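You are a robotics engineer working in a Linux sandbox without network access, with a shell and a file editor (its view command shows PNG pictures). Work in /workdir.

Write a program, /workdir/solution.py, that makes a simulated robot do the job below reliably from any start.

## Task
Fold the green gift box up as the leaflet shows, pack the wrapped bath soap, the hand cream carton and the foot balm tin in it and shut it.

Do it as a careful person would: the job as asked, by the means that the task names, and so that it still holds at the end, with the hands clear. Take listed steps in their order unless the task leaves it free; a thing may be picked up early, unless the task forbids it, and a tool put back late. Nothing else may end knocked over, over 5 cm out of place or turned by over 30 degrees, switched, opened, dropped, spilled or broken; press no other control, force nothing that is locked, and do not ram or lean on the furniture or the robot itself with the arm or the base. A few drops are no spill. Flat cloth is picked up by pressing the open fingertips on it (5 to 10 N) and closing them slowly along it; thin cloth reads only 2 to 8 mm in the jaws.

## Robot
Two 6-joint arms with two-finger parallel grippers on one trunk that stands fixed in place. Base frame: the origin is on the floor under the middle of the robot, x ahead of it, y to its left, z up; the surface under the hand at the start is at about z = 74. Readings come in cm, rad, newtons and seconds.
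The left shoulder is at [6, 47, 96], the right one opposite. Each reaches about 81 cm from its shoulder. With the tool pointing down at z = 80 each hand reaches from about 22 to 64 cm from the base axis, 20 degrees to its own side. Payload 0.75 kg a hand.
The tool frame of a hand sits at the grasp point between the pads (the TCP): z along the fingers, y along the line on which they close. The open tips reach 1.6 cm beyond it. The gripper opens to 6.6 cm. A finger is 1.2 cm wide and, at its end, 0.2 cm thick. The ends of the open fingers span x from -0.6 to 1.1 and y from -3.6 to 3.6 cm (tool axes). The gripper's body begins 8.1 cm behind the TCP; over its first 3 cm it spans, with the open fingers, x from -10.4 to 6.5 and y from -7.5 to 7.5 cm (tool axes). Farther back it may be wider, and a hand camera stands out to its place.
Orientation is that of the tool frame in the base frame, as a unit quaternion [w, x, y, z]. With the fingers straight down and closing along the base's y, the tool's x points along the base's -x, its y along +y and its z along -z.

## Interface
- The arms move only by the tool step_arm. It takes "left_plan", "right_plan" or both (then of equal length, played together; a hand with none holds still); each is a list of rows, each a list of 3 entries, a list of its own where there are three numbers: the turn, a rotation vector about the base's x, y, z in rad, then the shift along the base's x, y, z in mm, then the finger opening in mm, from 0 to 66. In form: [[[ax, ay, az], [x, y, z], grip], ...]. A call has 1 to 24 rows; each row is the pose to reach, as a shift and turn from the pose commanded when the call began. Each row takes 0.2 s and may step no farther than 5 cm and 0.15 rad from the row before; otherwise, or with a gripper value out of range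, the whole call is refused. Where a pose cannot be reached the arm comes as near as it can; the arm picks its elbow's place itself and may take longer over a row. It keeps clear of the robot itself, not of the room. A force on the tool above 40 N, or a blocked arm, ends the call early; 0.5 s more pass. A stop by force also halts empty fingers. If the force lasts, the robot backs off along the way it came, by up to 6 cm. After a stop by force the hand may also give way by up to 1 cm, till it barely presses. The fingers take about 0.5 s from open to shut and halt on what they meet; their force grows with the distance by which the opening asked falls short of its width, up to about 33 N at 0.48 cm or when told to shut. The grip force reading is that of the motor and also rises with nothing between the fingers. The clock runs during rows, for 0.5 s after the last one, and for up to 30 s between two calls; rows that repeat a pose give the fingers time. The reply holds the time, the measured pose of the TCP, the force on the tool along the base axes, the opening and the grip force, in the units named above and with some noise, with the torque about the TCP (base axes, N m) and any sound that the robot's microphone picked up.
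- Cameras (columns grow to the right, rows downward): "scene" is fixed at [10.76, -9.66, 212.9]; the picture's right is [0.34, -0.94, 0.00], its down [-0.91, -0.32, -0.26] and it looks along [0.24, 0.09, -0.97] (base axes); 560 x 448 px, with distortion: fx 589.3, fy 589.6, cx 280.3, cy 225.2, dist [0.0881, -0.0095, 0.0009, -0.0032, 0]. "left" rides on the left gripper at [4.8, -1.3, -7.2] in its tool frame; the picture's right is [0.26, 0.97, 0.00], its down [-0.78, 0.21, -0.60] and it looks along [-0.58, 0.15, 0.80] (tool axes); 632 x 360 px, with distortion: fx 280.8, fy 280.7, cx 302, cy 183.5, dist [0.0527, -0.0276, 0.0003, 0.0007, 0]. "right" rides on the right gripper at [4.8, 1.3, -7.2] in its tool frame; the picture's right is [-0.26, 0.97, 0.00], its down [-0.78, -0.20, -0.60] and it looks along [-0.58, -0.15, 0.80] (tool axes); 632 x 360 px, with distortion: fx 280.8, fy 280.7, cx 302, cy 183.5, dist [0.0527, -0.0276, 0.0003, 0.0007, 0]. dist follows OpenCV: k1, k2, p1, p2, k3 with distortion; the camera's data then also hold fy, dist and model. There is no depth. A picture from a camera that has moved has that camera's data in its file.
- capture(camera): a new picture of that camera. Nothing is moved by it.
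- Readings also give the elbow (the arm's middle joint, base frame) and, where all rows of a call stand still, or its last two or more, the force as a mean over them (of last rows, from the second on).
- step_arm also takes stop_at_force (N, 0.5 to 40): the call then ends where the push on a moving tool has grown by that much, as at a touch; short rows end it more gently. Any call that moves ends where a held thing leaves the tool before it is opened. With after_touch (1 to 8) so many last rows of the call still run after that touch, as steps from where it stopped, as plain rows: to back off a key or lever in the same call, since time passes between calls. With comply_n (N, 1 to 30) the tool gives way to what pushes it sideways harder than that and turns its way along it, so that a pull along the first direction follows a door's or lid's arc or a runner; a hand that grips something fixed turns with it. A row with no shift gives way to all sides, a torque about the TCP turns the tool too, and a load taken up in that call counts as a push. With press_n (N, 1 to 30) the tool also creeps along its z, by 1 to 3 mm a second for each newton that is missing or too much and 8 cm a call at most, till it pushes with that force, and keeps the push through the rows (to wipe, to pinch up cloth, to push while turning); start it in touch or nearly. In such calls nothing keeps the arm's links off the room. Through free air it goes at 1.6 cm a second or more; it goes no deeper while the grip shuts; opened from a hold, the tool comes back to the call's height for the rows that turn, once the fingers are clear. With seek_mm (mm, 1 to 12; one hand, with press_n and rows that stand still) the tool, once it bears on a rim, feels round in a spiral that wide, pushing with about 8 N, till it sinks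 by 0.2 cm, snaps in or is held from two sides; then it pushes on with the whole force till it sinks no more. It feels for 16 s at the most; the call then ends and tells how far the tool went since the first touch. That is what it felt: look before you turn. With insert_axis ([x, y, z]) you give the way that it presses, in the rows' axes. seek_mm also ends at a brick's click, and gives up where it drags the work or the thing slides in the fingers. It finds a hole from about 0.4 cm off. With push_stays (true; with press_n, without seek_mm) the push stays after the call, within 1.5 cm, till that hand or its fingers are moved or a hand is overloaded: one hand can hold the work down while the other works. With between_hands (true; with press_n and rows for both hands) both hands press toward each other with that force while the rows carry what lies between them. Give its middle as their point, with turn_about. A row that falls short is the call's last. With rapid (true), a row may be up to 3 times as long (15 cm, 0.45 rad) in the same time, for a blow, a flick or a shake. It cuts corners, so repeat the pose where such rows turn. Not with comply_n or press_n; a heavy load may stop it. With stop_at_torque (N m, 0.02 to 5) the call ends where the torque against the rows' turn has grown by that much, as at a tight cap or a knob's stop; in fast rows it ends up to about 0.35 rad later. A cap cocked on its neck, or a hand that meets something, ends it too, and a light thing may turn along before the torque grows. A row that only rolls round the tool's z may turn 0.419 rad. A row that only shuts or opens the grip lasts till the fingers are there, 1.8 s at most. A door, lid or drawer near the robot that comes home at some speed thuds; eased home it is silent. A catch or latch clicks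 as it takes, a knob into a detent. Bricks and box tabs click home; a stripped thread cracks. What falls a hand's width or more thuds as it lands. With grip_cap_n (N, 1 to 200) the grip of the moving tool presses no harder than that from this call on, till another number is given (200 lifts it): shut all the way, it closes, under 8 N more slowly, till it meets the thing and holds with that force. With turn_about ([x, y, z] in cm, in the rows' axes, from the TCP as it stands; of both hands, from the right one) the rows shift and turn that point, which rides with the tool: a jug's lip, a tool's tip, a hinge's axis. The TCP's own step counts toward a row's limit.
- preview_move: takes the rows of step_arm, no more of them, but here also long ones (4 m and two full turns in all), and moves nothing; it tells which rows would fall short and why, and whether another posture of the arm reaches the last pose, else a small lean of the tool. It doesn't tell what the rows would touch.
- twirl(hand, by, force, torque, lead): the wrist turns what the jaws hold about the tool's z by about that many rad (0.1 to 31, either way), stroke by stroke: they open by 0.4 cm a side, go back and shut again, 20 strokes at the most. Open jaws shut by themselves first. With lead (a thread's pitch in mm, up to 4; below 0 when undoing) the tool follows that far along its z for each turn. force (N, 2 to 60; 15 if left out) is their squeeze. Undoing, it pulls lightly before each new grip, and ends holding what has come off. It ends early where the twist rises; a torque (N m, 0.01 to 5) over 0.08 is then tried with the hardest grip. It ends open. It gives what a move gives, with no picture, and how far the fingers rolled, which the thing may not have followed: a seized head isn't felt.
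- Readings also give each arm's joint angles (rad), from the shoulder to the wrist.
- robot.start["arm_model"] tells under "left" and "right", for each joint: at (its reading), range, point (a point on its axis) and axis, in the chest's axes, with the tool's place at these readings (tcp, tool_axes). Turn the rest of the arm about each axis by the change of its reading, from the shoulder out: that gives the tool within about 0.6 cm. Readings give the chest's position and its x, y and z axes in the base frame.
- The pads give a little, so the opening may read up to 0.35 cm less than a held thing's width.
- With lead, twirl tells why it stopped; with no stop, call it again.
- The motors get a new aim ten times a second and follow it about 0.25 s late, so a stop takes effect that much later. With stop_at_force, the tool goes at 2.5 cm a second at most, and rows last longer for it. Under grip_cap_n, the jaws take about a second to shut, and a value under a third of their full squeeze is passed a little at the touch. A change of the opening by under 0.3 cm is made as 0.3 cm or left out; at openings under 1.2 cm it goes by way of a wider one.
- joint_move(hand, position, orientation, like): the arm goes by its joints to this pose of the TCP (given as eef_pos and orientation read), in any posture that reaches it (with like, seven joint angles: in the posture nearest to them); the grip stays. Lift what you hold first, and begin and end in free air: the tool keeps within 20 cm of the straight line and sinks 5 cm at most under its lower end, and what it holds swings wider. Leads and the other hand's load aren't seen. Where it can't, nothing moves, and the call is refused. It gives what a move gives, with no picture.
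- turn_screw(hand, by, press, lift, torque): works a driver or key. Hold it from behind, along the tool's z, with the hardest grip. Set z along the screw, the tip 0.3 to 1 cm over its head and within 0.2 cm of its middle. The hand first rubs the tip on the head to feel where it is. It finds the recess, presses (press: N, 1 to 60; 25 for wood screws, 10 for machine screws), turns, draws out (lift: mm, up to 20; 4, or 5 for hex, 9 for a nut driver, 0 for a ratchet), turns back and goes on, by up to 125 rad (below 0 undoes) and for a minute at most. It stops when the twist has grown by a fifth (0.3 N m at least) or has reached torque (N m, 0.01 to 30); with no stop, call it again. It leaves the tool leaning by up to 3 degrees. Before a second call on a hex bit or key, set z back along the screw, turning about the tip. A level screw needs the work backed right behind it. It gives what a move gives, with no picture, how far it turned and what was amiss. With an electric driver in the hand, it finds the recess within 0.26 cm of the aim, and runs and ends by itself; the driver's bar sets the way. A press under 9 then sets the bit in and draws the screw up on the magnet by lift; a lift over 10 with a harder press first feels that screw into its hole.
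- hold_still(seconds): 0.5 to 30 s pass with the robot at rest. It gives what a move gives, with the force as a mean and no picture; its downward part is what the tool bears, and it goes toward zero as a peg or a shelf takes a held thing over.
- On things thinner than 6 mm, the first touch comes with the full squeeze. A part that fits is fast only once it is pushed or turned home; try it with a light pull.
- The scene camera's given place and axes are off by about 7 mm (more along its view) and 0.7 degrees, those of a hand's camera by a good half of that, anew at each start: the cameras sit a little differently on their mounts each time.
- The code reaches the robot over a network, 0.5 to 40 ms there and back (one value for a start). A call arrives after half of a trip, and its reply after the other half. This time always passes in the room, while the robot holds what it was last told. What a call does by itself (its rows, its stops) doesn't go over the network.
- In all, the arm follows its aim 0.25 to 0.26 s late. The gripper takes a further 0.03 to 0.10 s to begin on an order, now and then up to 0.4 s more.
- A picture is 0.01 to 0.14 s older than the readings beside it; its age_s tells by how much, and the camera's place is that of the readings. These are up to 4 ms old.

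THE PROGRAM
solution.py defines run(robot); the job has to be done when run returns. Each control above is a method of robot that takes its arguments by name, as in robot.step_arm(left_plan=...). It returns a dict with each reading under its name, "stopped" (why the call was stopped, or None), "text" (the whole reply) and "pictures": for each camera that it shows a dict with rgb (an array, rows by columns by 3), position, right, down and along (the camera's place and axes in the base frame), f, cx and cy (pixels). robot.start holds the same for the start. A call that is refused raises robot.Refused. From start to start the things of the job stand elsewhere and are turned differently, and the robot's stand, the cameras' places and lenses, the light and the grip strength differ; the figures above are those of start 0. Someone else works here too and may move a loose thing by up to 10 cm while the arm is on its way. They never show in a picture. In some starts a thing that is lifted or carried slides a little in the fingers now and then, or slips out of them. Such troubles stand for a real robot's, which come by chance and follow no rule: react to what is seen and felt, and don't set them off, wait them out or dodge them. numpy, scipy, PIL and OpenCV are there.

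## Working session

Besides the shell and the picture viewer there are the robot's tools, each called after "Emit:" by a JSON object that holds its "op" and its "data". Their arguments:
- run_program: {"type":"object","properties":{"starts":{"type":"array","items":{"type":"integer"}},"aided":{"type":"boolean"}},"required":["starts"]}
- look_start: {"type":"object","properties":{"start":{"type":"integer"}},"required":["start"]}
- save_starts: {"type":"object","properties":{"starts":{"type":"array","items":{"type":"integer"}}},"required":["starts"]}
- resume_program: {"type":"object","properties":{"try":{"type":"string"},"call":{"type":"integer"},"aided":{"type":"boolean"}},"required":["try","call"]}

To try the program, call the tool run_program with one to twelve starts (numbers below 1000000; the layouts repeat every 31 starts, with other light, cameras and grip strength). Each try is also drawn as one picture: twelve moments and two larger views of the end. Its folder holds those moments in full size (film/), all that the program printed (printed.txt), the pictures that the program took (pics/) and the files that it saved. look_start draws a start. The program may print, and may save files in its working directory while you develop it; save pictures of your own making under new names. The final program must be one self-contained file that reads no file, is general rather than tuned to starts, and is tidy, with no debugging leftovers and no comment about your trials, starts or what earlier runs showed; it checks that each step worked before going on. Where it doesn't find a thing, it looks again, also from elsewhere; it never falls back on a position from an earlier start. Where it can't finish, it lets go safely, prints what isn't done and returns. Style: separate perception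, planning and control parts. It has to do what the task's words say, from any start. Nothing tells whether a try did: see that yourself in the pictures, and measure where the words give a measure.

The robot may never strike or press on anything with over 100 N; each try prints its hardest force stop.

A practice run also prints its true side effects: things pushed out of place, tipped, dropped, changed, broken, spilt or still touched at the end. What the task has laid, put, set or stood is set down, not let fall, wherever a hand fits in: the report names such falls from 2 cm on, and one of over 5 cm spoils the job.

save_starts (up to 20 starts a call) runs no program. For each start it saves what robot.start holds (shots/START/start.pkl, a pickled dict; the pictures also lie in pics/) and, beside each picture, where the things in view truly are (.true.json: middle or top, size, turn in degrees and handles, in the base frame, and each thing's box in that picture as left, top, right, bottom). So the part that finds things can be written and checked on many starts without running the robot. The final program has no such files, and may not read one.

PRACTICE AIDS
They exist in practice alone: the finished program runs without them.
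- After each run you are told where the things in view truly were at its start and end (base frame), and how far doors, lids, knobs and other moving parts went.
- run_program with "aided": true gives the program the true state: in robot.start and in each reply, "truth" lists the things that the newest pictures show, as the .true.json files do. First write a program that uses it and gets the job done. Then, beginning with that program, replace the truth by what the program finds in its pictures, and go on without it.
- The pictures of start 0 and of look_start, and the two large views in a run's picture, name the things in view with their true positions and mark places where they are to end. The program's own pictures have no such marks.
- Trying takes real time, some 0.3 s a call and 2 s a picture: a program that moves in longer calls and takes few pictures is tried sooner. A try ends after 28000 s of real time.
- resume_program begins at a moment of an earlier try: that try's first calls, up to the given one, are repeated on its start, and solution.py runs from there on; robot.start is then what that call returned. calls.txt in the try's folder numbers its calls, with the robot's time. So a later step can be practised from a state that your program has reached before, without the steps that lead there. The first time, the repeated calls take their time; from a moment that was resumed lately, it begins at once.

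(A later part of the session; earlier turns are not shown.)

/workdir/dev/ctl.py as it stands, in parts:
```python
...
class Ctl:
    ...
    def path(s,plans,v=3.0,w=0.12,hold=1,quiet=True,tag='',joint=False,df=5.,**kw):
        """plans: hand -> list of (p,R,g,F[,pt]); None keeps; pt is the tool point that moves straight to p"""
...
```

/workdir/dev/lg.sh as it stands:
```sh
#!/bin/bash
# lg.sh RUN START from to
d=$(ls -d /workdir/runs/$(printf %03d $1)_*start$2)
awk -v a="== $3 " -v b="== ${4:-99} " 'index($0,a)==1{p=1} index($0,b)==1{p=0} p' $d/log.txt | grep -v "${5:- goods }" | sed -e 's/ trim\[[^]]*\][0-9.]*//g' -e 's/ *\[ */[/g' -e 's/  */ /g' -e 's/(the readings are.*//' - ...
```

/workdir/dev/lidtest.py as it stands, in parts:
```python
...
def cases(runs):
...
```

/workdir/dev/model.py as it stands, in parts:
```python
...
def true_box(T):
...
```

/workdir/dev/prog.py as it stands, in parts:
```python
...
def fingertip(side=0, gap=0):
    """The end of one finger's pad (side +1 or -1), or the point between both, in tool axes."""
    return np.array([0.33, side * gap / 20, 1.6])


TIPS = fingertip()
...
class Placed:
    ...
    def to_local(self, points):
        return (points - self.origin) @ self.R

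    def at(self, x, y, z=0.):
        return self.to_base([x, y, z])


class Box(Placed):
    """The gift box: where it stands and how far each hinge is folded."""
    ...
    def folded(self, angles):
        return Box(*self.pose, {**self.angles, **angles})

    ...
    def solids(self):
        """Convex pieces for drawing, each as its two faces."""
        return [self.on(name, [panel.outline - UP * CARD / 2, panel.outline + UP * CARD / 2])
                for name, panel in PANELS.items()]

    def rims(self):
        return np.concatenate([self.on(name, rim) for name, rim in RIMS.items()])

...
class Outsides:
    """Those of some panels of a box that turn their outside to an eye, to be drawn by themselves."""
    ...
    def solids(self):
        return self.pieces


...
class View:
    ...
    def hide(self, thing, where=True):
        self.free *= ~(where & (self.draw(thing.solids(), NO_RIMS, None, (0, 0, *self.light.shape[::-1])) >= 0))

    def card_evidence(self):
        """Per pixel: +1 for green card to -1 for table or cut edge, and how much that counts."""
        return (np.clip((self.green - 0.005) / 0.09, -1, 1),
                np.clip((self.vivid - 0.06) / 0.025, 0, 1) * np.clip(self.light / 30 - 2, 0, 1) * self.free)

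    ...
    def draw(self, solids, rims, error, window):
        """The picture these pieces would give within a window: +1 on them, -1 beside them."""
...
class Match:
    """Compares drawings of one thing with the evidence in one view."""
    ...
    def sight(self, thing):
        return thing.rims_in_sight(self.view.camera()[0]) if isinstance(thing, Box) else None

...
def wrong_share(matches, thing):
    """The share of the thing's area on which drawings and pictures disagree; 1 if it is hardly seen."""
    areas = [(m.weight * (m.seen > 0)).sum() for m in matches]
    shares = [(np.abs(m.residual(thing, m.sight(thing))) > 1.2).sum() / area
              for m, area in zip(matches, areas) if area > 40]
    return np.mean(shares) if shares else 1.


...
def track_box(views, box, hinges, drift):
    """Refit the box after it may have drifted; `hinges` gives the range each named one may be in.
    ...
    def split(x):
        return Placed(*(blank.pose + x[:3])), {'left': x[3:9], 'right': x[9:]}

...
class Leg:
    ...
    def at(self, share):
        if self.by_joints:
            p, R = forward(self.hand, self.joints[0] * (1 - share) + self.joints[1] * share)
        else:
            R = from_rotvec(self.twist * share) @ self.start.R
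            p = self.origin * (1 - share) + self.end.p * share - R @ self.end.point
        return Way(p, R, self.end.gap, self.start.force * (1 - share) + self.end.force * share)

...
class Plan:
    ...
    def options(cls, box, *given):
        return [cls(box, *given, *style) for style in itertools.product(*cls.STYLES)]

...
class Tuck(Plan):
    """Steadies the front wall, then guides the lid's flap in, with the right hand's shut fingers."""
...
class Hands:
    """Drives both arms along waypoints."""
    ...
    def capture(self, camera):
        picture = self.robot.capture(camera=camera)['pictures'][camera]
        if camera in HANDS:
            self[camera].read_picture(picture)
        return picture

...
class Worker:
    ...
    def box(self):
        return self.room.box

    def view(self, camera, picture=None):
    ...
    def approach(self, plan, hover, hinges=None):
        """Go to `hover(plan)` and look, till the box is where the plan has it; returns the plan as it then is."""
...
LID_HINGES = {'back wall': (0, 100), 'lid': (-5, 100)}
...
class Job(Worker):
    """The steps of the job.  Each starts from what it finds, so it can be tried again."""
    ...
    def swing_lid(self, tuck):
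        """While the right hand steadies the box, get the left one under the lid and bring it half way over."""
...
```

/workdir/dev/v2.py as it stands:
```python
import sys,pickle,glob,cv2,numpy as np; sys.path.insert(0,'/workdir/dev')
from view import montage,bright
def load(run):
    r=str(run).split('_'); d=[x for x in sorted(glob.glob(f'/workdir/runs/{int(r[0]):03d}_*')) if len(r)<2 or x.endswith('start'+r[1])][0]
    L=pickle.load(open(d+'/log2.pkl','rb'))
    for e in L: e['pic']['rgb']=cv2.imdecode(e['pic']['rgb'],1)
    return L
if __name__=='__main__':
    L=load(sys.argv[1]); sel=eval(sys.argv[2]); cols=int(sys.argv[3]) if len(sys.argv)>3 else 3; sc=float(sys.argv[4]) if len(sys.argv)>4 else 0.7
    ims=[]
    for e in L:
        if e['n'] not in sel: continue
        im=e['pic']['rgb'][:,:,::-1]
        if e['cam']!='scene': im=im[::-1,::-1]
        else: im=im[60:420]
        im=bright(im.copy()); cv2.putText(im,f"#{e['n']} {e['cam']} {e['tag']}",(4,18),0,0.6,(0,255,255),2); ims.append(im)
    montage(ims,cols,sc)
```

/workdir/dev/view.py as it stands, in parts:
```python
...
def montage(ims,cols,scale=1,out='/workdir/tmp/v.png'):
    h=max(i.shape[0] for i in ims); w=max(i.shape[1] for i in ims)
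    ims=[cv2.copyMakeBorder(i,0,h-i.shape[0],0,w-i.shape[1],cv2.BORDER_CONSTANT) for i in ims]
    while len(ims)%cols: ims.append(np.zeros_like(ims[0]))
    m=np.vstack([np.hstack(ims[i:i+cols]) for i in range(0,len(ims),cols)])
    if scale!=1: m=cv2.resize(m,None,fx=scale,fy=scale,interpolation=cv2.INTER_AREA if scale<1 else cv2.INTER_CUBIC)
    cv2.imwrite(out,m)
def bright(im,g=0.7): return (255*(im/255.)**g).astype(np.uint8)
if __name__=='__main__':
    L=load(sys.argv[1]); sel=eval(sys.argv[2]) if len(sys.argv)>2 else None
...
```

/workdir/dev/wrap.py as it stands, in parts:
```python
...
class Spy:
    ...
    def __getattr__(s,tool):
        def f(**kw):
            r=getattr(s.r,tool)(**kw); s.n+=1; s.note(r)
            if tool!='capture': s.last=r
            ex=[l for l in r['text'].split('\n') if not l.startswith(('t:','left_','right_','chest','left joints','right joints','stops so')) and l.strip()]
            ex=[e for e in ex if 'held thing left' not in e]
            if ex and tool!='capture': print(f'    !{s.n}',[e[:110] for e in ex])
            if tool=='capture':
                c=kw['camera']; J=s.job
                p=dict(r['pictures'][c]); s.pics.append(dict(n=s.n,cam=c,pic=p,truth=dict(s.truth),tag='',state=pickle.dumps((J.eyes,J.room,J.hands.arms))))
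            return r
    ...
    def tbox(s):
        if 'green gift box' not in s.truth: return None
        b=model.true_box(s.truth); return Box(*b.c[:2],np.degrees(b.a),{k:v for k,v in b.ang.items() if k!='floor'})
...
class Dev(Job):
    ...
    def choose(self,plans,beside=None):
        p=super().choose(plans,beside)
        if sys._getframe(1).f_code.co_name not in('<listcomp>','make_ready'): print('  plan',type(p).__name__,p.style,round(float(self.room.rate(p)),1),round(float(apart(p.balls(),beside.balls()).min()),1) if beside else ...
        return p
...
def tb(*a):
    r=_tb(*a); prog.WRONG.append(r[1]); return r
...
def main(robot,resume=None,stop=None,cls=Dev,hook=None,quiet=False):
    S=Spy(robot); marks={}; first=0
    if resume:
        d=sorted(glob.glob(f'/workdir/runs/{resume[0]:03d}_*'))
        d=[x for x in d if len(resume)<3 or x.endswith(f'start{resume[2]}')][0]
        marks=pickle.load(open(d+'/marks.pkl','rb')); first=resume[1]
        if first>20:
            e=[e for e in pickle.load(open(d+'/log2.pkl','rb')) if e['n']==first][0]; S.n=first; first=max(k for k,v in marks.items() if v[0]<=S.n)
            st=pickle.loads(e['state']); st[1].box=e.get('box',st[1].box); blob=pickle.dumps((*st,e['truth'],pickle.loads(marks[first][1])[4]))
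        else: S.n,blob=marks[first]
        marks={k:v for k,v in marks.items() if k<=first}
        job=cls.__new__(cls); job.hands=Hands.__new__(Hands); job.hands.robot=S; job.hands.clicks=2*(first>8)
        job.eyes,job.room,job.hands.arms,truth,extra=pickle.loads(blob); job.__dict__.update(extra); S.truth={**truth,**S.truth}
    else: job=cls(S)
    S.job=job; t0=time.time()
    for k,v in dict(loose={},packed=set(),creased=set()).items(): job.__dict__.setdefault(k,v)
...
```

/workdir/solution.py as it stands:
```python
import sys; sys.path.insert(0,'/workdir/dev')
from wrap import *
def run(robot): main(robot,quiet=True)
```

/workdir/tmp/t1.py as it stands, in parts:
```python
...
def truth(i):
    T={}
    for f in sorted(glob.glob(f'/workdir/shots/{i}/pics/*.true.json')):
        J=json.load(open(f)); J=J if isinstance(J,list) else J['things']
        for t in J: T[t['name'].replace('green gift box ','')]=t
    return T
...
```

```bash
cd /workdir; for d in runs/124_* runs/128_* runs/121_*; do echo -n "$d "; awk 'index($0,"== 17")==1{p=1} p' $d/log.txt | grep "plan\|move" | head -5 | tr -s ' \n' ' '; echo; done | cut -c1-200; sed -n '/^class Room/,/^def lookouts/p' src/d_plan.py; sed -n '/^class Plan/,/^class Bend/p' src/d_plan.py
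```

```text
runs/124_start365 
runs/124_start366 
runs/124_start367  plan Tuck (1,) 5.0 plan LidPush (1,) 5.0 
runs/124_start368  plan Tuck (1,) 5.0 plan LidPush (1,) 5.0 
runs/124_start369  plan Tuck (1,) 5.0 plan LidPush (1,) 5.0 
runs/124_start370  plan Tuck (1,) 5.0 plan LidPush (1,) 5.0 
runs/124_start371  plan Tuck (1,) 5.0 plan LidPush (1,) 5.0 
runs/124_start372  plan Tuck (1,) 5.0 plan LidPush (1,) 5.0 
runs/128_start365  plan Tuck (1,) 5.0 plan LidPush (1,) 5.0 plan Tuck (1,) 5.0 plan LidPush (1,) 5.0 plan Tuck (1,) 5.0 
runs/128_start366  plan Tuck (1,) 5.0 plan LidPush (1,) 2.2 plan Tuck (1,) 5.0 plan LidPush (1,) 3.3 plan Tuck (1,) 5.0 
runs/128_start373  plan Tuck (1,) 5.0 plan LidPush (1,) 5.0 
runs/128_start374 
runs/128_start375  plan Tuck (1,) 5.0 plan LidPush (1,) 5.0 
runs/128_start376  plan Tuck (1,) 5.0 plan LidPush (1,) 5.0 
runs/128_start377  plan Tuck (1,) 5.0 plan LidPush (1,) 5.0 
runs/128_start378  plan Tuck (1,) 5.0 plan LidPush (1,) 5.0 
runs/121_start349 
runs/121_start355 
runs/121_start356  plan Tuck (1,) 5.0 plan LidPush (1,) 5.0 
runs/121_start357  plan Tuck (1,) 5.0 plan LidPush (1,) 5.0 
runs/121_start358  plan Tuck (1,) 4.7 plan LidPush (1,) 5.0 
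runs/121_start362  plan Tuck (1,) 5.0 plan LidPush (1,) 5.0 
runs/121_start365 
runs/121_start366 
class Room:
    """What is known to stand on the table, and the choices that follow from it."""
    ENOUGH, PLENTY = 0.8, 2.5

    def __init__(self):
        self.table = self.leaflet = self.box = None
        self.goods, self.offsets, self.cramped = {}, dict.fromkeys(HANDS, np.zeros(6)), []

    def ease(self, hand, p, R, gap, push=8):
        """How many cm poses keep from the robot's body, the leaflet and, pressing down, the joints' ends."""
        q = inverse(hand, p, R) - self.offsets[hand] + SAG + push * SAG_PER_NEWTON
        joints = 25 * np.minimum(q - JOINT_LOW, JOINT_HIGH - q).min(-1)
        stretch = (UPPER_ARM + FOREARM) * (np.cos(0.075) - np.cos((q[..., 2] - ELBOW_OFFSET) / 2))
        middles, radii = arm_balls(hand, p, R, gap)
        free = np.minimum(np.maximum(middles[..., 0] - STAND_FRONT, middles[..., 2] - STAND_TOP),
                          self.leaflet.distance(middles)) - radii
        return np.min([joints, 1.5 * stretch, free.min(-1), norm((p - SHOULDER[hand]) * FLAT) - 17], axis=0)

    def rate(self, plan, poses=None):
        """A plan's least ease; with poses, that of a plan made at the origin, at each of them."""
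        p, R, gap = stacked(plan.keys)
        tips, lifted = np.array([key.p for key in plan.keys]), plan.lifted
        if poses is not None:
            (p, tips, lifted), R = (placed(x, poses) for x in (p, tips, lifted)), turn(UP, poses[:, 2])[:, None] @ R
        support = np.where(tips[..., 2] < TABLE + 1, self.table.inside(tips) + 0.5, np.inf)
        least = np.minimum(self.ease(plan.hand, p, R, gap, plan.PUSH), support).min(-1)
        least = np.min([least, lifted[..., 0].min(-1) - STAND_FRONT + 1, wrist_ease(inverse(plan.hand, p, R))], axis=0)
        return np.minimum(least, plan.trust * np.minimum(least, 2 * self.PLENTY))

    def best(self, plans, beside=None):
        """The easiest plan, if any will do; `beside` is a plan of the other hand to keep off."""
        def score(plan):
            room = min(self.rate(plan), self.PLENTY)
            if beside and room > 0:
                room = min(room, apart(plan.balls(), beside.balls()).min() - 2)
            return room + plan.liking if room > 0 else -np.inf

        plan = max(plans, key=score, default=None)
        return plan if plan and score(plan) > -np.inf else None

    def rate_work(self, work, poses):
        """For each pose of the box, the ease of a piece of work: a list of plans' kinds."""
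        rating = np.full(len(poses), self.PLENTY)
        for kind, *given in work:
            best = np.full(len(poses), -9.)
            for plan in kind.options(Box(), *given):
                unsure = (best < rating) & (rating > -1)
                if unsure.any():
                    best[unsure] = np.maximum(best[unsure], self.rate(plan, poses[unsure]))
            rating = np.minimum(rating, best)
        return rating

    def footing(self, poses):
        """How well the box would lie on the table, and clear of the leaflet and, unless flat, the stand."""
        stand = STAND_FRONT if max(self.box.angles['left side'], self.box.angles['right side']) > 30 else 0
        cloud = placed(Box(angles=self.box.angles).cloud()[::2], poses)
        middle = placed(np.array([(x, y, TABLE) for x in (-6, 6) for y in (-8, 22)]), poses)
        return np.min([self.leaflet.distance(cloud).min(1), cloud[..., 0].min(1) - stand,
                       self.table.inside(middle).min(1)], axis=0)

    def roomy(self, poses):
        """Whether poses of the box are away from those in which it was found cramped."""
        return np.all([norm(poses - pose) > 4 for pose in self.cramped] + [np.ones(poses.shape[:-1])], axis=0)

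    def stations(self, works, may_turn):
        """Poses of the box for the first work and as many of the next as can be, the best first."""
        yaws = np.arange(-60., 61, 10) if may_turn else self.box.pose[2:]
        poses = np.array([(*spot, yaw) for spot in GRID for yaw in yaws])
        rating = np.minimum(self.footing(poses), self.PLENTY) * self.roomy(poses)
        poses, rating, worth = poses[rating > 0.5], rating[rating > 0.5], np.zeros((rating > 0.5).sum())
        good = np.ones(len(poses), bool)
        for i, work in enumerate(works):
            better = np.minimum(rating[good], self.rate_work(work, poses[good]))
            keep = better > (self.ENOUGH + 0.7 if i else min(self.ENOUGH + 0.7, better.max(initial=0) - 0.3))
            good[good] = keep
            rating[good], worth[good] = better[keep], i + 1
            if not good.any():
                break
        change = norm(poses[:, :2] - self.box.pose[:2]) + 0.2 * np.abs(poses[:, 2] - self.box.pose[2])
        score = 0.6 * worth + rating - 0.025 * change
        return [poses[i] for i in np.argsort(-score) if worth[i] and rating[i] > 0][:60]

    def haul(self, target):
        """A hold on the box and the poses, on the way to `target`, through which it can take it."""
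        poses, box = np.linspace(self.box.pose, target, 13), Box(angles=self.box.angles)
        footing = self.footing(poses)
        if footing.min() < min(footing[0] - 0.3, 0.5):
            return None, poses[:1]
        sides = [side for side in ('left side', 'right side') if box.angles[side] > 70]
        plans = [plan for side in sides for plan in Carry.options(box, side)] or Drag.options(box)
        best = (0, None, 1)
        for plan in plans:
            ease = np.minimum.accumulate(np.minimum(self.rate(plan, poses), self.PLENTY))
            count = (ease > 0.3).sum()
            score = count + ease[count - 1] + plan.liking
            if count > 3 and score > best[0] and plan.spares_box():
                best = (score, plan.again(self.box), count)
        return best[1], poses[:best[2]]

    def first_haul(self, targets):
        """The haul to the best target that one hold reaches, or else as far as one gets."""
        hauls = []
        for rank, target in enumerate(targets):
            plan, poses = self.haul(target)
            if plan and np.allclose(poses[-1], target) and (rank < 20 or not hauls):
                return plan, poses
            hauls += [(plan, poses)] if plan else []
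        if not hauls:
            raise Trouble('the box cannot be brought within reach')
        return hauls[0]

    def cloud(self, without=None):
        return np.vstack([self.box.cloud()] + [good.cloud() for name, good in self.goods.items() if name != without])

    def transfer(self, good, targets, into_box=False):
        """The best way to bring a good to one of the targets, or None."""
        def turned(thing):
            turns = range(0, 360, 15) if thing.name == 'tin' else (0, 180)
            return [thing.moved(thing.pose + (0, 0, by)) for by in turns]

        cloud, best, box = self.cloud(good.name), (-np.inf, None), self.box if into_box else None

        def room(hand, *ways):
            p, R, gap = stacked(ways)
            ease = self.ease(hand, p, R, gap).min()
            if ease < 0.7:
                return -np.inf
            middles, radii = arm_balls(hand, p[0], R[0], ways[0].gap)
            free = min(clear_of((middles, radii), cloud) + 0.6, (middles[6:, 2] - radii[6:]).min() - TABLE - 0.5)
            return min(ease, self.PLENTY) + 2 * min(free, 1) if free > 0 else -np.inf

        for hand, slant in itertools.product(HANDS, (0, 12, 24, 34, 44)):
            for sign in (1, -1):
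                picks = [(room(hand, t.pick, t.lookout), t.good)
                         for t in (Transfer(g, g, box, hand, sign, slant) for g in turned(good))]
                first, held = max(picks, key=lambda pair: pair[0])
                for target in targets if first > -np.inf else ():
                    plan = Transfer(held, target, box, hand, sign, slant)
                    score = min(first, room(hand, plan.place, plan.entry, plan.entry.shifted(9 * UP))) - 0.03 * slant
                    best = max(best, (score - 0.5 * (hand == 'left'), plan), key=lambda pair: pair[0])
        return best[1]

    def pull(self, good):
        """A hand and two waypoints for its shut fingers that slide a good by its top to a handier place."""
        cloud, top, best = self.cloud(good.name), good.at(0, 0, GOOD_HEIGHT + 0.3), (-np.inf, None)
        shifts = [9 * turn(UP, heading) @ X for heading in range(0, 360, 20)]
        shifts = [shift for shift in shifts if self.table.inside(top + shift) > 6
                  and cKDTree(cloud).query(good.cloud() + np.linspace(shift / 3, shift, 4)[:, None])[0].min() > 2]
        for shift in sorted(shifts, key=lambda shift: norm(top + shift - HANDY))[:3]:
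            for hand, heading, tilt, roll in itertools.product(HANDS, range(0, 360, 30), (0, 20, 40), (0, 90, 180, 270)):
                towards = turn(UP, heading) @ X
                R = tool_axes(lean(towards, tilt), np.cross(UP, towards)) @ turn(UP, roll)
                ways = [Way(top + by, R, 0, None, TIPS) for by in (ZERO, shift, 8 * UP, shift + 8 * UP)]
                p, R, gap = stacked(ways)
                ease = min(self.ease(hand, p, R, gap).min(), clear_of(arm_balls(hand, p, R, gap), cloud).min())
                score = min(ease, self.PLENTY) - 0.01 * tilt - 0.3 * norm(top + shift - HANDY)
                if ease > 0.3 and score > best[0]:
                    best = (score, (hand, *ways[:2]))
        if best[1] is None:
            raise Trouble(f'the {good.name} is out of reach')
        return best[1]

    def waiting_places(self, good, keep_off):
        """The handiest poses for a good to wait in, clear of some balls; there may be none."""
        poses = np.array(list(itertools.product(range(26, 72, 2), range(-56, 12, 2), range(0, 180, 45))), float)
        poses = poses[(self.table.inside(poses) > 4) & (norm(poses[:, :2] - SHOULDER['right'][:2]) < 68)]
        rings, cloud = placed(Good(good.name, 0, 0, 0).cloud()[::2], poses), self.cloud(good.name)
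        middles = np.vstack([cloud] + [middles.reshape(-1, 3) for middles, _ in keep_off])
        radii = np.concatenate([np.ones(len(cloud))] + [np.resize(r, m.size // 3) for m, r in keep_off])
        distances, nearest = cKDTree(middles).query(rings, 8)
        free = np.min([(distances - radii[nearest]).min((1, 2)) - 2.6, self.table.inside(rings).min(1) - 1.6,
                       self.leaflet.distance(rings).min(1) - 6], axis=0)
        score = np.minimum(free, 2.5) - 0.03 * norm(poses[:, :2] - (42, -38))
        best = [np.flatnonzero((poses[:, 2] == yaw) & (free > 0)) for yaw in range(0, 180, 45)]
        best = [i for among in best for i in among[np.argsort(-score[among])[:4]] if score[i] > score.max() - 1.5]
        return [Good(good.name, *poses[i] + (0, 0, by)) for i in best for by in (0, 180)]

    def route(self, hand, start, end, other, load=None):
        """Waypoints, joined in the joints, that keep clear of all that is known, and by how much.

        `other` are the other arm's balls and `load` the points of a held good in tool axes.
        """
        cloud, gap = self.cloud(), max(start.gap, end.gap)

        def clearance(ways):
            p, R, _ = stacked(ways)
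            middles, radii = arm_balls(hand, p, R, gap)
            free = [self.ease(hand, p, R, gap) + 1, clear_of((middles, radii), cloud),
                    apart((middles, radii), other) - 1.5, (middles[..., 2] - radii).min(-1) - TABLE]
            if load is not None:
                free.append(clear_of((p[:, None] + load @ np.swapaxes(R, 1, 2), GOOD_HEIGHT / 2), cloud))
            return np.min(free, axis=0)

        def raised(way, z, pulled=0.):
            inward = (np.array([33., way.tcp()[1], 0]) - way.tcp()) * FLAT * pulled
            return Way(way.tcp() + UP * max(z - way.tcp()[2], 0) + inward, way.R, gap)

        wanted = np.minimum(clearance([start, end._replace(gap=gap)]) - 0.4, 1.5)
        best = (-np.inf, None)
        for z, pulled in ((0, 0), (86, 0), (91, 0), (97, 0), (91, 0.6), (97, 1), (104, 0.6)):
            vias = [raised(start, z, pulled), raised(end, z, pulled)] if z else []
            ways = [start, *vias, raised(end, 0)]
            samples = [Leg(hand, a, b._replace(force=ZERO), True).at(share)
                       for a, b in zip([start] + [w._replace(force=ZERO) for w in ways[1:]], ways[1:])
                       for share in np.linspace(0, 1, 12)]
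            near = [norm(stacked(samples)[0] - way.tcp()) for way in (start, end)]
            needed = np.min([want + 0.15 * np.maximum(d - 2, 0) for want, d in zip(wanted, near)], axis=0)
            spare = (clearance(samples) - np.minimum(needed, 1.5)).min()
            best = max(best, (spare, vias + [end]), key=lambda pair: pair[0])
            if spare >= 0:
                break
        return best[1], best[0]


def lookouts(room, hand, target):
class Plan:
    """One style of doing a piece of work on the box: the hand and its key waypoints.

    `lifted` are points to which it lifts card, and PUSH is how hard it presses down.
    """
    STYLES, PUSH = (), 8

    def __init__(self, box, *style):
        self.box, self.style, self.liking, self.trust, self.lifted = box, style, 0., 1., box.origin[None]
        self.hand, self.keys = self.lay_out(*style)

    @classmethod
    def options(cls, box, *given):
        return [cls(box, *given, *style) for style in itertools.product(*cls.STYLES)]

    def again(self, box):
        return type(self)(box, *self.style)

    def balls(self):
        return arm_balls(self.hand, *stacked(self.keys))

    def spares_box(self):
        """Whether the hand's body keeps off the table and the box."""
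        middles, radii = self.balls()
        body = (middles[:, 6:], radii[6:])
        return clear_of(body, self.box.cloud()).min() > 0.3 and (body[0][..., 2] - body[1]).min() > TABLE + 0.5


class Bend(Plan):
```

```bash
cd /workdir; grep "== 17" runs/128_start36[56]/log.txt | cut -c1-60; cat dev/tshut.py dev/rs.sh
```

```text
runs/128_start365/log.txt:== 17 #812 shut the lid [849s] bw=
runs/128_start366/log.txt:== 17 #720 shut the lid [716s] bw=
from wrap import *
def hook(job):
    H=job.hands; f0=H.follow; S=H.robot
    def follow(plans,**kw):
        f0(plans,**kw); fr=sys._getframe(1); names=[]
        while fr and len(names)<3: names.append((fr.f_code.co_name,fr.f_lineno)); fr=fr.f_back
        n=[x[0] for x in names]
        if 'tuck_flap' in n[:2] and 'settle' not in n:
            H.capture('scene'); b=job.box; r,l=H['right'],H['left']
            print([round(S.truth[k]['now']) for k in('back wall','lid','lid flap')],S.tbox().pose,'r',b.to_local(r.at(TIPS))[1:],b.to_local(r.goal.p+r.goal.R@TIPS)[1:],np.round(S.last['right_wrist_force'])[1:],'l',b.to_local(l.at(TIPS))[1:],np.round(S.last['left_wrist_force'])[1:])
    H.follow=follow
    try: job.persist(job.shut)
    except Setback as e: print('SETBACK',e)
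def go(robot,run,start): main(robot,resume=(run,17,start),hook=hook)
#!/bin/bash
printf "import sys; sys.path.insert(0,'/workdir/dev')\nfrom $1 import *\ndef run(robot): go(robot,$2,$3)\n" > /workdir/solution.py
```

```bash
cd /workdir; cat > dev/tswing.py <<'EOF'
from wrap import *
def hook(job):
    H=job.hands; f0=H.follow; S=H.robot; p0=H.play
    def show(tag):
        H.capture('scene'); S.pics[-1]['tag']=tag; b=S.tbox(); r,l=H['right'],H['left']; e=job.box.origin-b0.origin
        loc=lambda p:(b.to_local(p-e))[1:]
        print(tag,[round(S.truth[k]['now']) for k in('back wall','lid')],b.pose,'r',loc(r.at(TIPS)),np.round(np.array(S.last['right_wrist_force'])@b.R)[1:],'l',loc(l.at(fingertip(-1,l.gap))),loc(l.at(fingertip(1,l.gap))),'goal',loc(l.goal.p+l.goal.R@fingertip(-1,l.goal.gap)),np.round(np.array(S.last['left_wrist_force'])@b.R)[1:])
    H.capture('scene'); b0=S.tbox()
    def follow(plans,**kw):
        fr=sys._getframe(1); n=[fr.f_code.co_name,fr.f_back.f_code.co_name]
        if n[1]=='swing_lid' and n[0]=='go':
            (h,ways),=plans.items(); k=7 if len(ways)>10 else len(ways)
            for i in range(0,len(ways),k):
                f0({h:ways[i:i+k]},**kw); show('L%d'%fr.f_back.f_lineno)
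        else: f0(plans,**kw)
    H.follow=follow
    tuck=job.approach(job.choose(Tuck.options(job.box)), lambda plan: plan.keys[0], LID_HINGES)
    try: job.swing_lid(tuck)
    except Setback as e: print('SETBACK',e)
def go(robot,run,start): main(robot,resume=(run,17,start),hook=hook)
EOF
dev/rs.sh tswing 128 366
```

```text
(no output)
```

Emit:
{"op": "resume_program", "data": {"try": "128_start366", "call": 720, "aided": true}}

```text
start 366: the program ran to its end; ended at 1250 s after 31 calls; force stops 0; side effects: gb box lid is still touched; picture: runs/129_start366/film.png
truly, at the start (base frame, cm): green gift box middle [34.4, 21.1, 74.1], turned 48.0 degrees; wrapped bath soap middle [43.8, -4.2, 75.1], turned -27.0 degrees; green gift box inside top [34.2, 21.3, 74.3], turned 48.0 degrees; hand cream carton middle [55.9, -20.6, 75.1], turned 92.0 degrees; foot balm tin middle [53.4, 2.3, 75.1], turned -116.0 degrees; green gift box right side middle [42.6, 30.3, 74.1], turned to 0.0 degrees (shut 90.0, open 0.0); green gift box right front ear middle [51.0, 22.7, 74.1], turned to -0.0 degrees (shut 90.0, open 0.0); green gift box right back ear middle [34.3, 37.8, 74.1], turned to 0.0 degrees (shut 90.0, open 0.0); green gift box front wall middle [42.8, 13.5, 74.1], turned to -0.0 degrees (shut 90.0, open 0.0); leaflet middle [66.1, 36.0, 87.3], turned -53.0 degrees; green gift box wall top middle [45.0, 11.5, 74.1], turned to -0.0 degrees (shut 90.0, open 0.0); green gift box back wall middle [26.0, 28.7, 74.1], turned to -0.0 degrees (shut 90.0, open 0.0); green gift box inner wall middle [47.2, 9.6, 74.1], turned to -0.0 degrees (shut 90.0, open 0.0); green gift box left side middle [26.1, 12.0, 74.1], turned to 0.0 degrees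 (shut 90.0, open 0.0); green gift box right lid wing middle [25.3, 44.6, 74.1], turned to 0.0 degrees (shut 90.0, open 0.0); green gift box left front ear middle [34.5, 4.5, 74.1], turned to -0.0 degrees (shut 90.0, open 0.0)
truly, at the end (base frame, cm): green gift box middle [43.5, 2.2, 74.1], turned 10.0 degrees; wrapped bath soap middle [46.8, -0.3, 75.4], turned -81.0 degrees; green gift box inside top [43.4, 2.4, 74.3], turned 10.0 degrees; hand cream carton middle [38.8, 1.3, 75.4], turned 95.0 degrees; foot balm tin middle [44.7, 6.7, 75.4], turned -88.0 degrees; green gift box back wall middle [42.0, 10.8, 76.8], turned to 90.5 degrees (shut 90.0, open 0.0); green gift box wall top middle [44.9, -6.0, 79.5], turned to 85.6 degrees (shut 90.0, open 0.0); green gift box right back ear middle [48.8, 11.6, 76.8], turned to 90.3 degrees (shut 90.0, open 0.0); green gift box front wall middle [44.9, -6.3, 76.8], turned to 89.5 degrees (shut 90.0, open 0.0); green gift box lid middle [43.0, 5.1, 85.3], turned to 43.6 degrees (shut 90.0, open 0.0); green gift box inner wall middle [44.8, -5.6, 76.9], turned to 93.6 degrees (shut 90.0, open 0.0); green gift box right front ear middle [51.5, -4.9, 76.9], turned to 89.6 degrees (shut 90.0, open 0.0); green gift box lid flap middle [44.3, -2.4, 90.2], turned to 72.0 degrees (shut 90.0, open 0.0); green gift box right lid wing middle [52.3, 5.0, 84.1], turned to 90.8 degrees (shut 90.0, open 0.0); green gift box left lid wing middle [34.2, 1.9, 84.1], turned to 88.7 degrees (shut 90.0, open 0.0); green gift box right side middle [53.0, 3.9, 76.8], turned to 89.0 degrees (shut 90.0, open 0.0)
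truly, parts that move: green gift box right side turns from 90 (shut) to 0 (open) degrees: 0 at the start, 0 to 142.2 on the way, 89 at the end; green gift box right front ear turns from 90 (shut) to 0 (open) degrees: -0 at the start, -16.2 to 160.7 on the way, 89.6 at the end; green gift box right back ear turns from 90 (shut) to 0 (open) degrees: 0 at the start, -16.1 to 158.7 on the way, 90.3 at the end; green gift box front wall turns from 90 (shut) to 0 (open) degrees: -0 at the start, -0.1 to 91.1 on the way, 89.5 at the end; green gift box wall top turns from 90 (shut) to 0 (open) degrees: -0 at the start, -0.1 to 85.6 on the way, 85.6 at the end; green gift box back wall turns from 90 (shut) to 0 (open) degrees: -0 at the start, -1.2 to 90.5 on the way, 90.5 at the end; green gift box inner wall turns from 90 (shut) to 0 (open) degrees: -0 at the start, -0.5 to 110 on the way, 93.6 at the end; green gift box left side turns from 90 (shut) to 0 (open) degrees: 0 at the start, 0 to 145.3 on the way, 89 at the end
  plan Tuck (1,) 5.0 
  #724 approach r [43.2  2.6  9.2] e[-0.3  0.3 -0.1] bw=8/21 l=16/-1 trim[-0.1 -0.  -0.1]0.4 w0.003
L2195 [21, -1] [43.5  2.3  9.3] r [-8.5  5.8] [ 1. 16.] l [37.6 26. ] [44.1 25.9] goal [37.3 25.4] [-0. -2.]
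  plan LidPush (1,) 2.2 
  #734 approach l [43.2  2.5  9.2] e[-0.3  0.2 -0.2] bw=12/21 l=11/-1 trim[ 0.   0.3 -0. ]0.7 w0.005
L2208 [21, -1] [43.5  2.3  9.4] r [-8.4  5.8] [ 1. 16.] l [27.4  4. ] [27.4  4. ] goal [26.8  4.1] [2. 2.]
L2209 [51, 6] [43.5  2.3  9.4] r [-8.4  5.8] [ 0. 16.] l [18.6 14.9] [18.6 14.9] goal [18.  14.8] [ 1. -3.]
L2209 [66, 8] [43.5  2.3  9.3] r [-8.4  5.8] [-0. 16.] l [12.7 12.9] [12.7 12.9] goal [11.8 13.2] [3. 2.]
L2209 [81, 8] [43.5  2.3  9.4] r [-8.4  5.8] [-0. 16.] l [ 9.2 10.3] [ 9.2 10.3] goal [ 8.4 10.6] [3. 3.]
L2209 [90, 7] [43.5  2.3  9.4] r [-8.4  5.8] [ 1. 16.] l [7.6 9.3] [7.6 9.3] goal [7.  9.7] [5. 2.]
L2209 [90, 32] [43.5  2.3  9.4] r [-8.5  5.8] [ 1. 17.] l [6.4 8.4] [6.4 8.4] goal [5.2 8.5] [7. 4.]
L2210 [90, 43] [43.5  2.2  9.6] r [-8.4  5.8] [-0. 17.] l [6.5 7.4] [10.1  4.1] goal [5.3 8.2] [3. 7.]
L2211 [90, 44] [43.5  2.2  9.6] r [-13.    7.8] [ 2. -4.] l [6.4 7.4] [10.1  4.1] goal [5.3 8.2] [3. 8.]
SETBACK the flap does not hang where it can be tucked in
travel err [0.5 0.6 0.6] [-0.   0.2 -0.5]
#751 [31s] bw=90 fw=90 iw=94 lbe=87 lfe=90 llw=89 ls=89 l=44 lf=72 rbe=90 rfe=90 rlw=91 rs=89 wt=86
```

```bash
cd /workdir; cat > tmp/lv.py <<'EOF'
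import sys; sys.path.insert(0,'/workdir/dev')
from lidtest import *
ims=[]
for name,e,v,room,a in cases(['128']):
    if e['n'] not in eval(sys.argv[1]): continue
    T=e['truth']; box=room.box.folded({'back wall':90,'lid':T['lid']['now']})
    v.hide(Outsides(box, v.position, 'front wall', 'wall top'))
    green = (v.green > 0.05) & (v.free > 0)
    lit = green & (v.light > max(0.5 * np.percentile(np.r_[v.light[green], 0], 90), 80))
    d=v.draw(Outsides(box,v.position,'lid','lid flap').solids(),NO_RIMS,None,(0,0,*v.light.shape[::-1]))>0
    im=cv2.resize(e['pic']['rgb'][:,:,::-1],v.light.shape[::-1]); o=np.dstack([lit*255,v.free*80,d*255]).astype(np.uint8)
    ims+=[np.ascontiguousarray(bright(im.copy())[::-1,::-1]),np.ascontiguousarray(o[::-1,::-1])]; cv2.putText(ims[-1],f"{name[-3:]} {e['n']} l={T['lid']['now']:.0f}",(4,14),0,0.45,(255,255,255),1)
montage(ims,4,1.0)
EOF
python3 tmp/lv.py "[829,982,738,867,893,919,796,603]"
```

```text
(no output)
```

View /workdir/tmp/v.png

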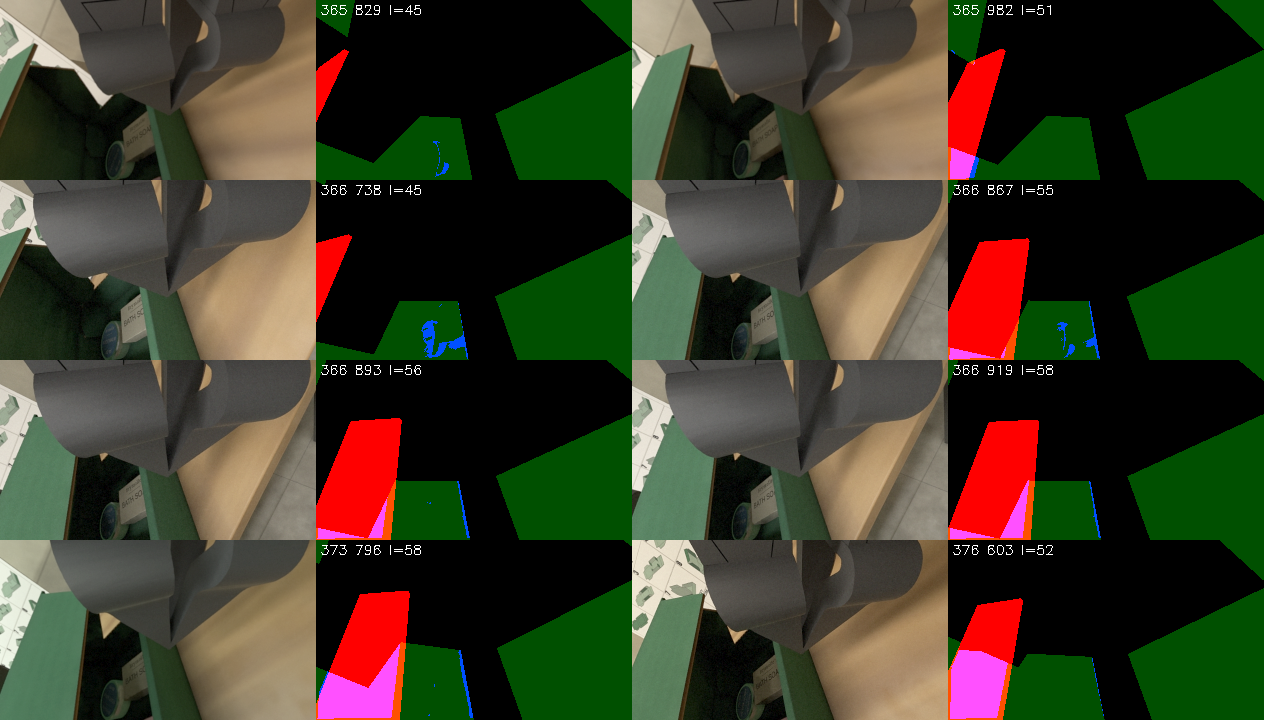

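```bash
cd /workdir; dev/lg.sh 128 373 13 14 xxxx | head -24; python3 - <<'EOF'
import sys; sys.path.insert(0,'dev')
from v2 import load
L=load('128_373'); print([(e['n'],e['cam'],e['tag']) for e in L if e['tag']=='put'])
EOF
```

```text
== 13 #592 pack the soap[616s] bw=23 fw=90 iw=92 lbe=88 lfe=90 llw=90 ls=89 lf=70 rbe=88 rfe=90 rlw=91 rs=89 wt=87
 #594 goods soap[61.8 -11.1 172.3]e[-0.9 0.2 0.3] z75.1 t0
 #596 goods soap[62.7 -11.3 172.2]e[-0. -0. 0.2] z75.1 t0
 #606 put r[35.7 2.1 -10.1] e[-0.3 -0. -0.6] w0.251
Trying again: the box does not look as it should.
 #615 persist[35.9 2.1 -9.8] e[-0.1 -0. -0.3] w0.002
 #616 goods soap[62.2 -11.6 172. ]e[-0.5 -0.4 -1. ] z75.1 t0
 #618 goods soap[62.7 -11.3 172.3]e[0. -0.1 -0.7] z75.1 t0
 #628 put r[35.9 2.1 -9.8] e[-0.1 -0. -0.3] w0.264
Trying again: the box does not look as it should.
 #637 persist[35.8 2.1 -9.8] e[-0.2 -0. -0.3] w0.002
 #638 goods soap[62.4 -11.6 172.1]e[-0.4 -0.4 -0.9] z75.1 t0
 #640 goods soap[62.9 -11.3 172.9]e[0.1 -0.1 -0.1] z75.1 t0
 #648 goods soap[62.9 -11.2 172.8]e[0.1 -0. -0.2] z75.1 t0
 #656 goods soap[62.9 -11.3 172.5]e[0.1 -0.1 -0.5] z75.1 t0
 #665 put r[35.8 2.1 -9.8] e[-0.2 -0. -0.3] w0.257
Trying again: the box does not look as it should.
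 #674 persist[35.9 2.1 -9.8] e[-0.1 -0. -0.3] w0.002
 #675 goods soap[62.6 -11.5 175.7]e[-0.5 -0.4 1.7] z75.1 t0
 #677 goods soap[63.1 -11.3 172.7]e[0. -0.2 -1.3] z75.1 t0
 #687 put r[35.9 2.1 -9.8] e[-0.1 -0. -0.3] w0.289
Trying again: the box does not look as it should.
 #696 persist[35.8 2.1 -9.8] e[-0.2 -0. -0.3] w0.002
 #697 goods soap[62.4 -11.6 174.9]e[-0.5 -0.4 0.9] z75.1 t0
[(605, 'scene', 'put'), (606, 'right', 'put'), (627, 'scene', 'put'), (628, 'right', 'put'), (664, 'scene', 'put'), (665, 'right', 'put'), (686, 'scene', 'put'), (687, 'right', 'put'), (708, 'scene', 'put'), (709, 'right', 'put'), (737, 'scene', 'put'), (738, 'right', 'put'), (763, 'scene', 'put'), (764, 'right', 'put')]
```

```bash
cd /workdir; cat > dev/looks.py <<'EOF'
"""replay logged looks offline"""
import sys,pickle,glob; sys.path.insert(0,'/workdir/dev')
from wrap import *
from view import montage,bright
class Rob:
    def __init__(s,pics): s.pics=pics
    def capture(s,camera): return {'pictures':{camera:s.pics[camera]}}
def looks(runs,want=lambda name,e:True):
  for run in runs:
    r=run.split('_')
    for d in sorted(glob.glob(f'/workdir/runs/{r[0]}_*'+(r[1] if r[1:] else ''))):
        try: L=pickle.load(open(d+'/log2.pkl','rb'))
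        except: continue
        name=d.split('/')[-1].replace('start','')
        for i,e in enumerate(L):
            if 'box' not in e or e['cam']!='scene': continue
            g=[e]+[x for x in L[i+1:i+2] if x['cam']!='scene' and x.get('box') is e['box']]
            if not want(name,g[-1]): continue
            for x in g: x['pic']['rgb']=cv2.imdecode(x['pic']['rgb'],1)
            job=Job.__new__(Job); job.hands=Hands.__new__(Hands); job.eyes,job.room,job.hands.arms=pickle.loads(e['state'])
            job.hands.robot=Rob({x['cam']:x['pic'] for x in g}); job.loose={}; job.held=None; job.packed=set(); job.creased=set()
            T=g[-1]['truth']; tb=model.true_box(T)
            yield name,g[-1],job,[x['cam'] for x in g[1:]],Box(*tb.c[:2],np.degrees(tb.a),{k:v for k,v in tb.ang.items() if k!='floor'})
def overlay(v,box,pic):
    m=Match(v,v.card_evidence(),box,400); d=v.draw(box.solids(),box.rims()[m.sight(box)],None,(0,0,*v.light.shape[::-1]))
    s,w=v.card_evidence(); o=np.dstack([np.clip(-s,0,1)*w*255,np.clip(s,0,1)*w*160,(d>0)*200]).astype(np.uint8)
    im=bright(cv2.resize(pic['rgb'][:,:,::-1],v.light.shape[::-1]).copy())
    if v.light.shape[0]<300: im,o=[cv2.resize(x[::-1,::-1],None,fx=2,fy=2,interpolation=0) for x in (im,o)]
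    else: im,o=im[60:420],o[60:420]
    return [np.ascontiguousarray(im),np.ascontiguousarray(o)]
if __name__=='__main__':
    ims=[]
    for name,e,job,hands,T in looks([sys.argv[1]],lambda n,e:e['n'] in eval(sys.argv[2])):
        views=[job.view(c) for c in ('scene',*hands)]
        box,w=track_box(views,job.box,e['hinges'] or {},e['drift']); print(name,e['n'],w,[round(wrong_share([Match(v,v.card_evidence(),box,40)],box),3) for v in views])
        for v,c in list(zip(views,('scene',*hands)))[int(sys.argv[3]) if sys.argv[3:] else 0:]: ims+=overlay(v,box,job.hands.robot.pics[c])
    montage(ims,2,0.8)
EOF
python3 dev/looks.py 128_373 "[606]"; cp tmp/v.png tmp/v1.png;  python3 dev/looks.py 128_365 "[984]" 1; python3 -c "
import cv2,numpy as np
a,b=cv2.imread('tmp/v1.png'),cv2.imread('tmp/v.png'); cv2.imwrite('tmp/v.png',np.vstack([a,b]))"
```

```text
128_373 606 0.25141333060040866 [np.float64(0.003), np.float64(0.499)]
128_365 984 0.2929171636700249 [np.float64(0.013), np.float64(0.573)]
```

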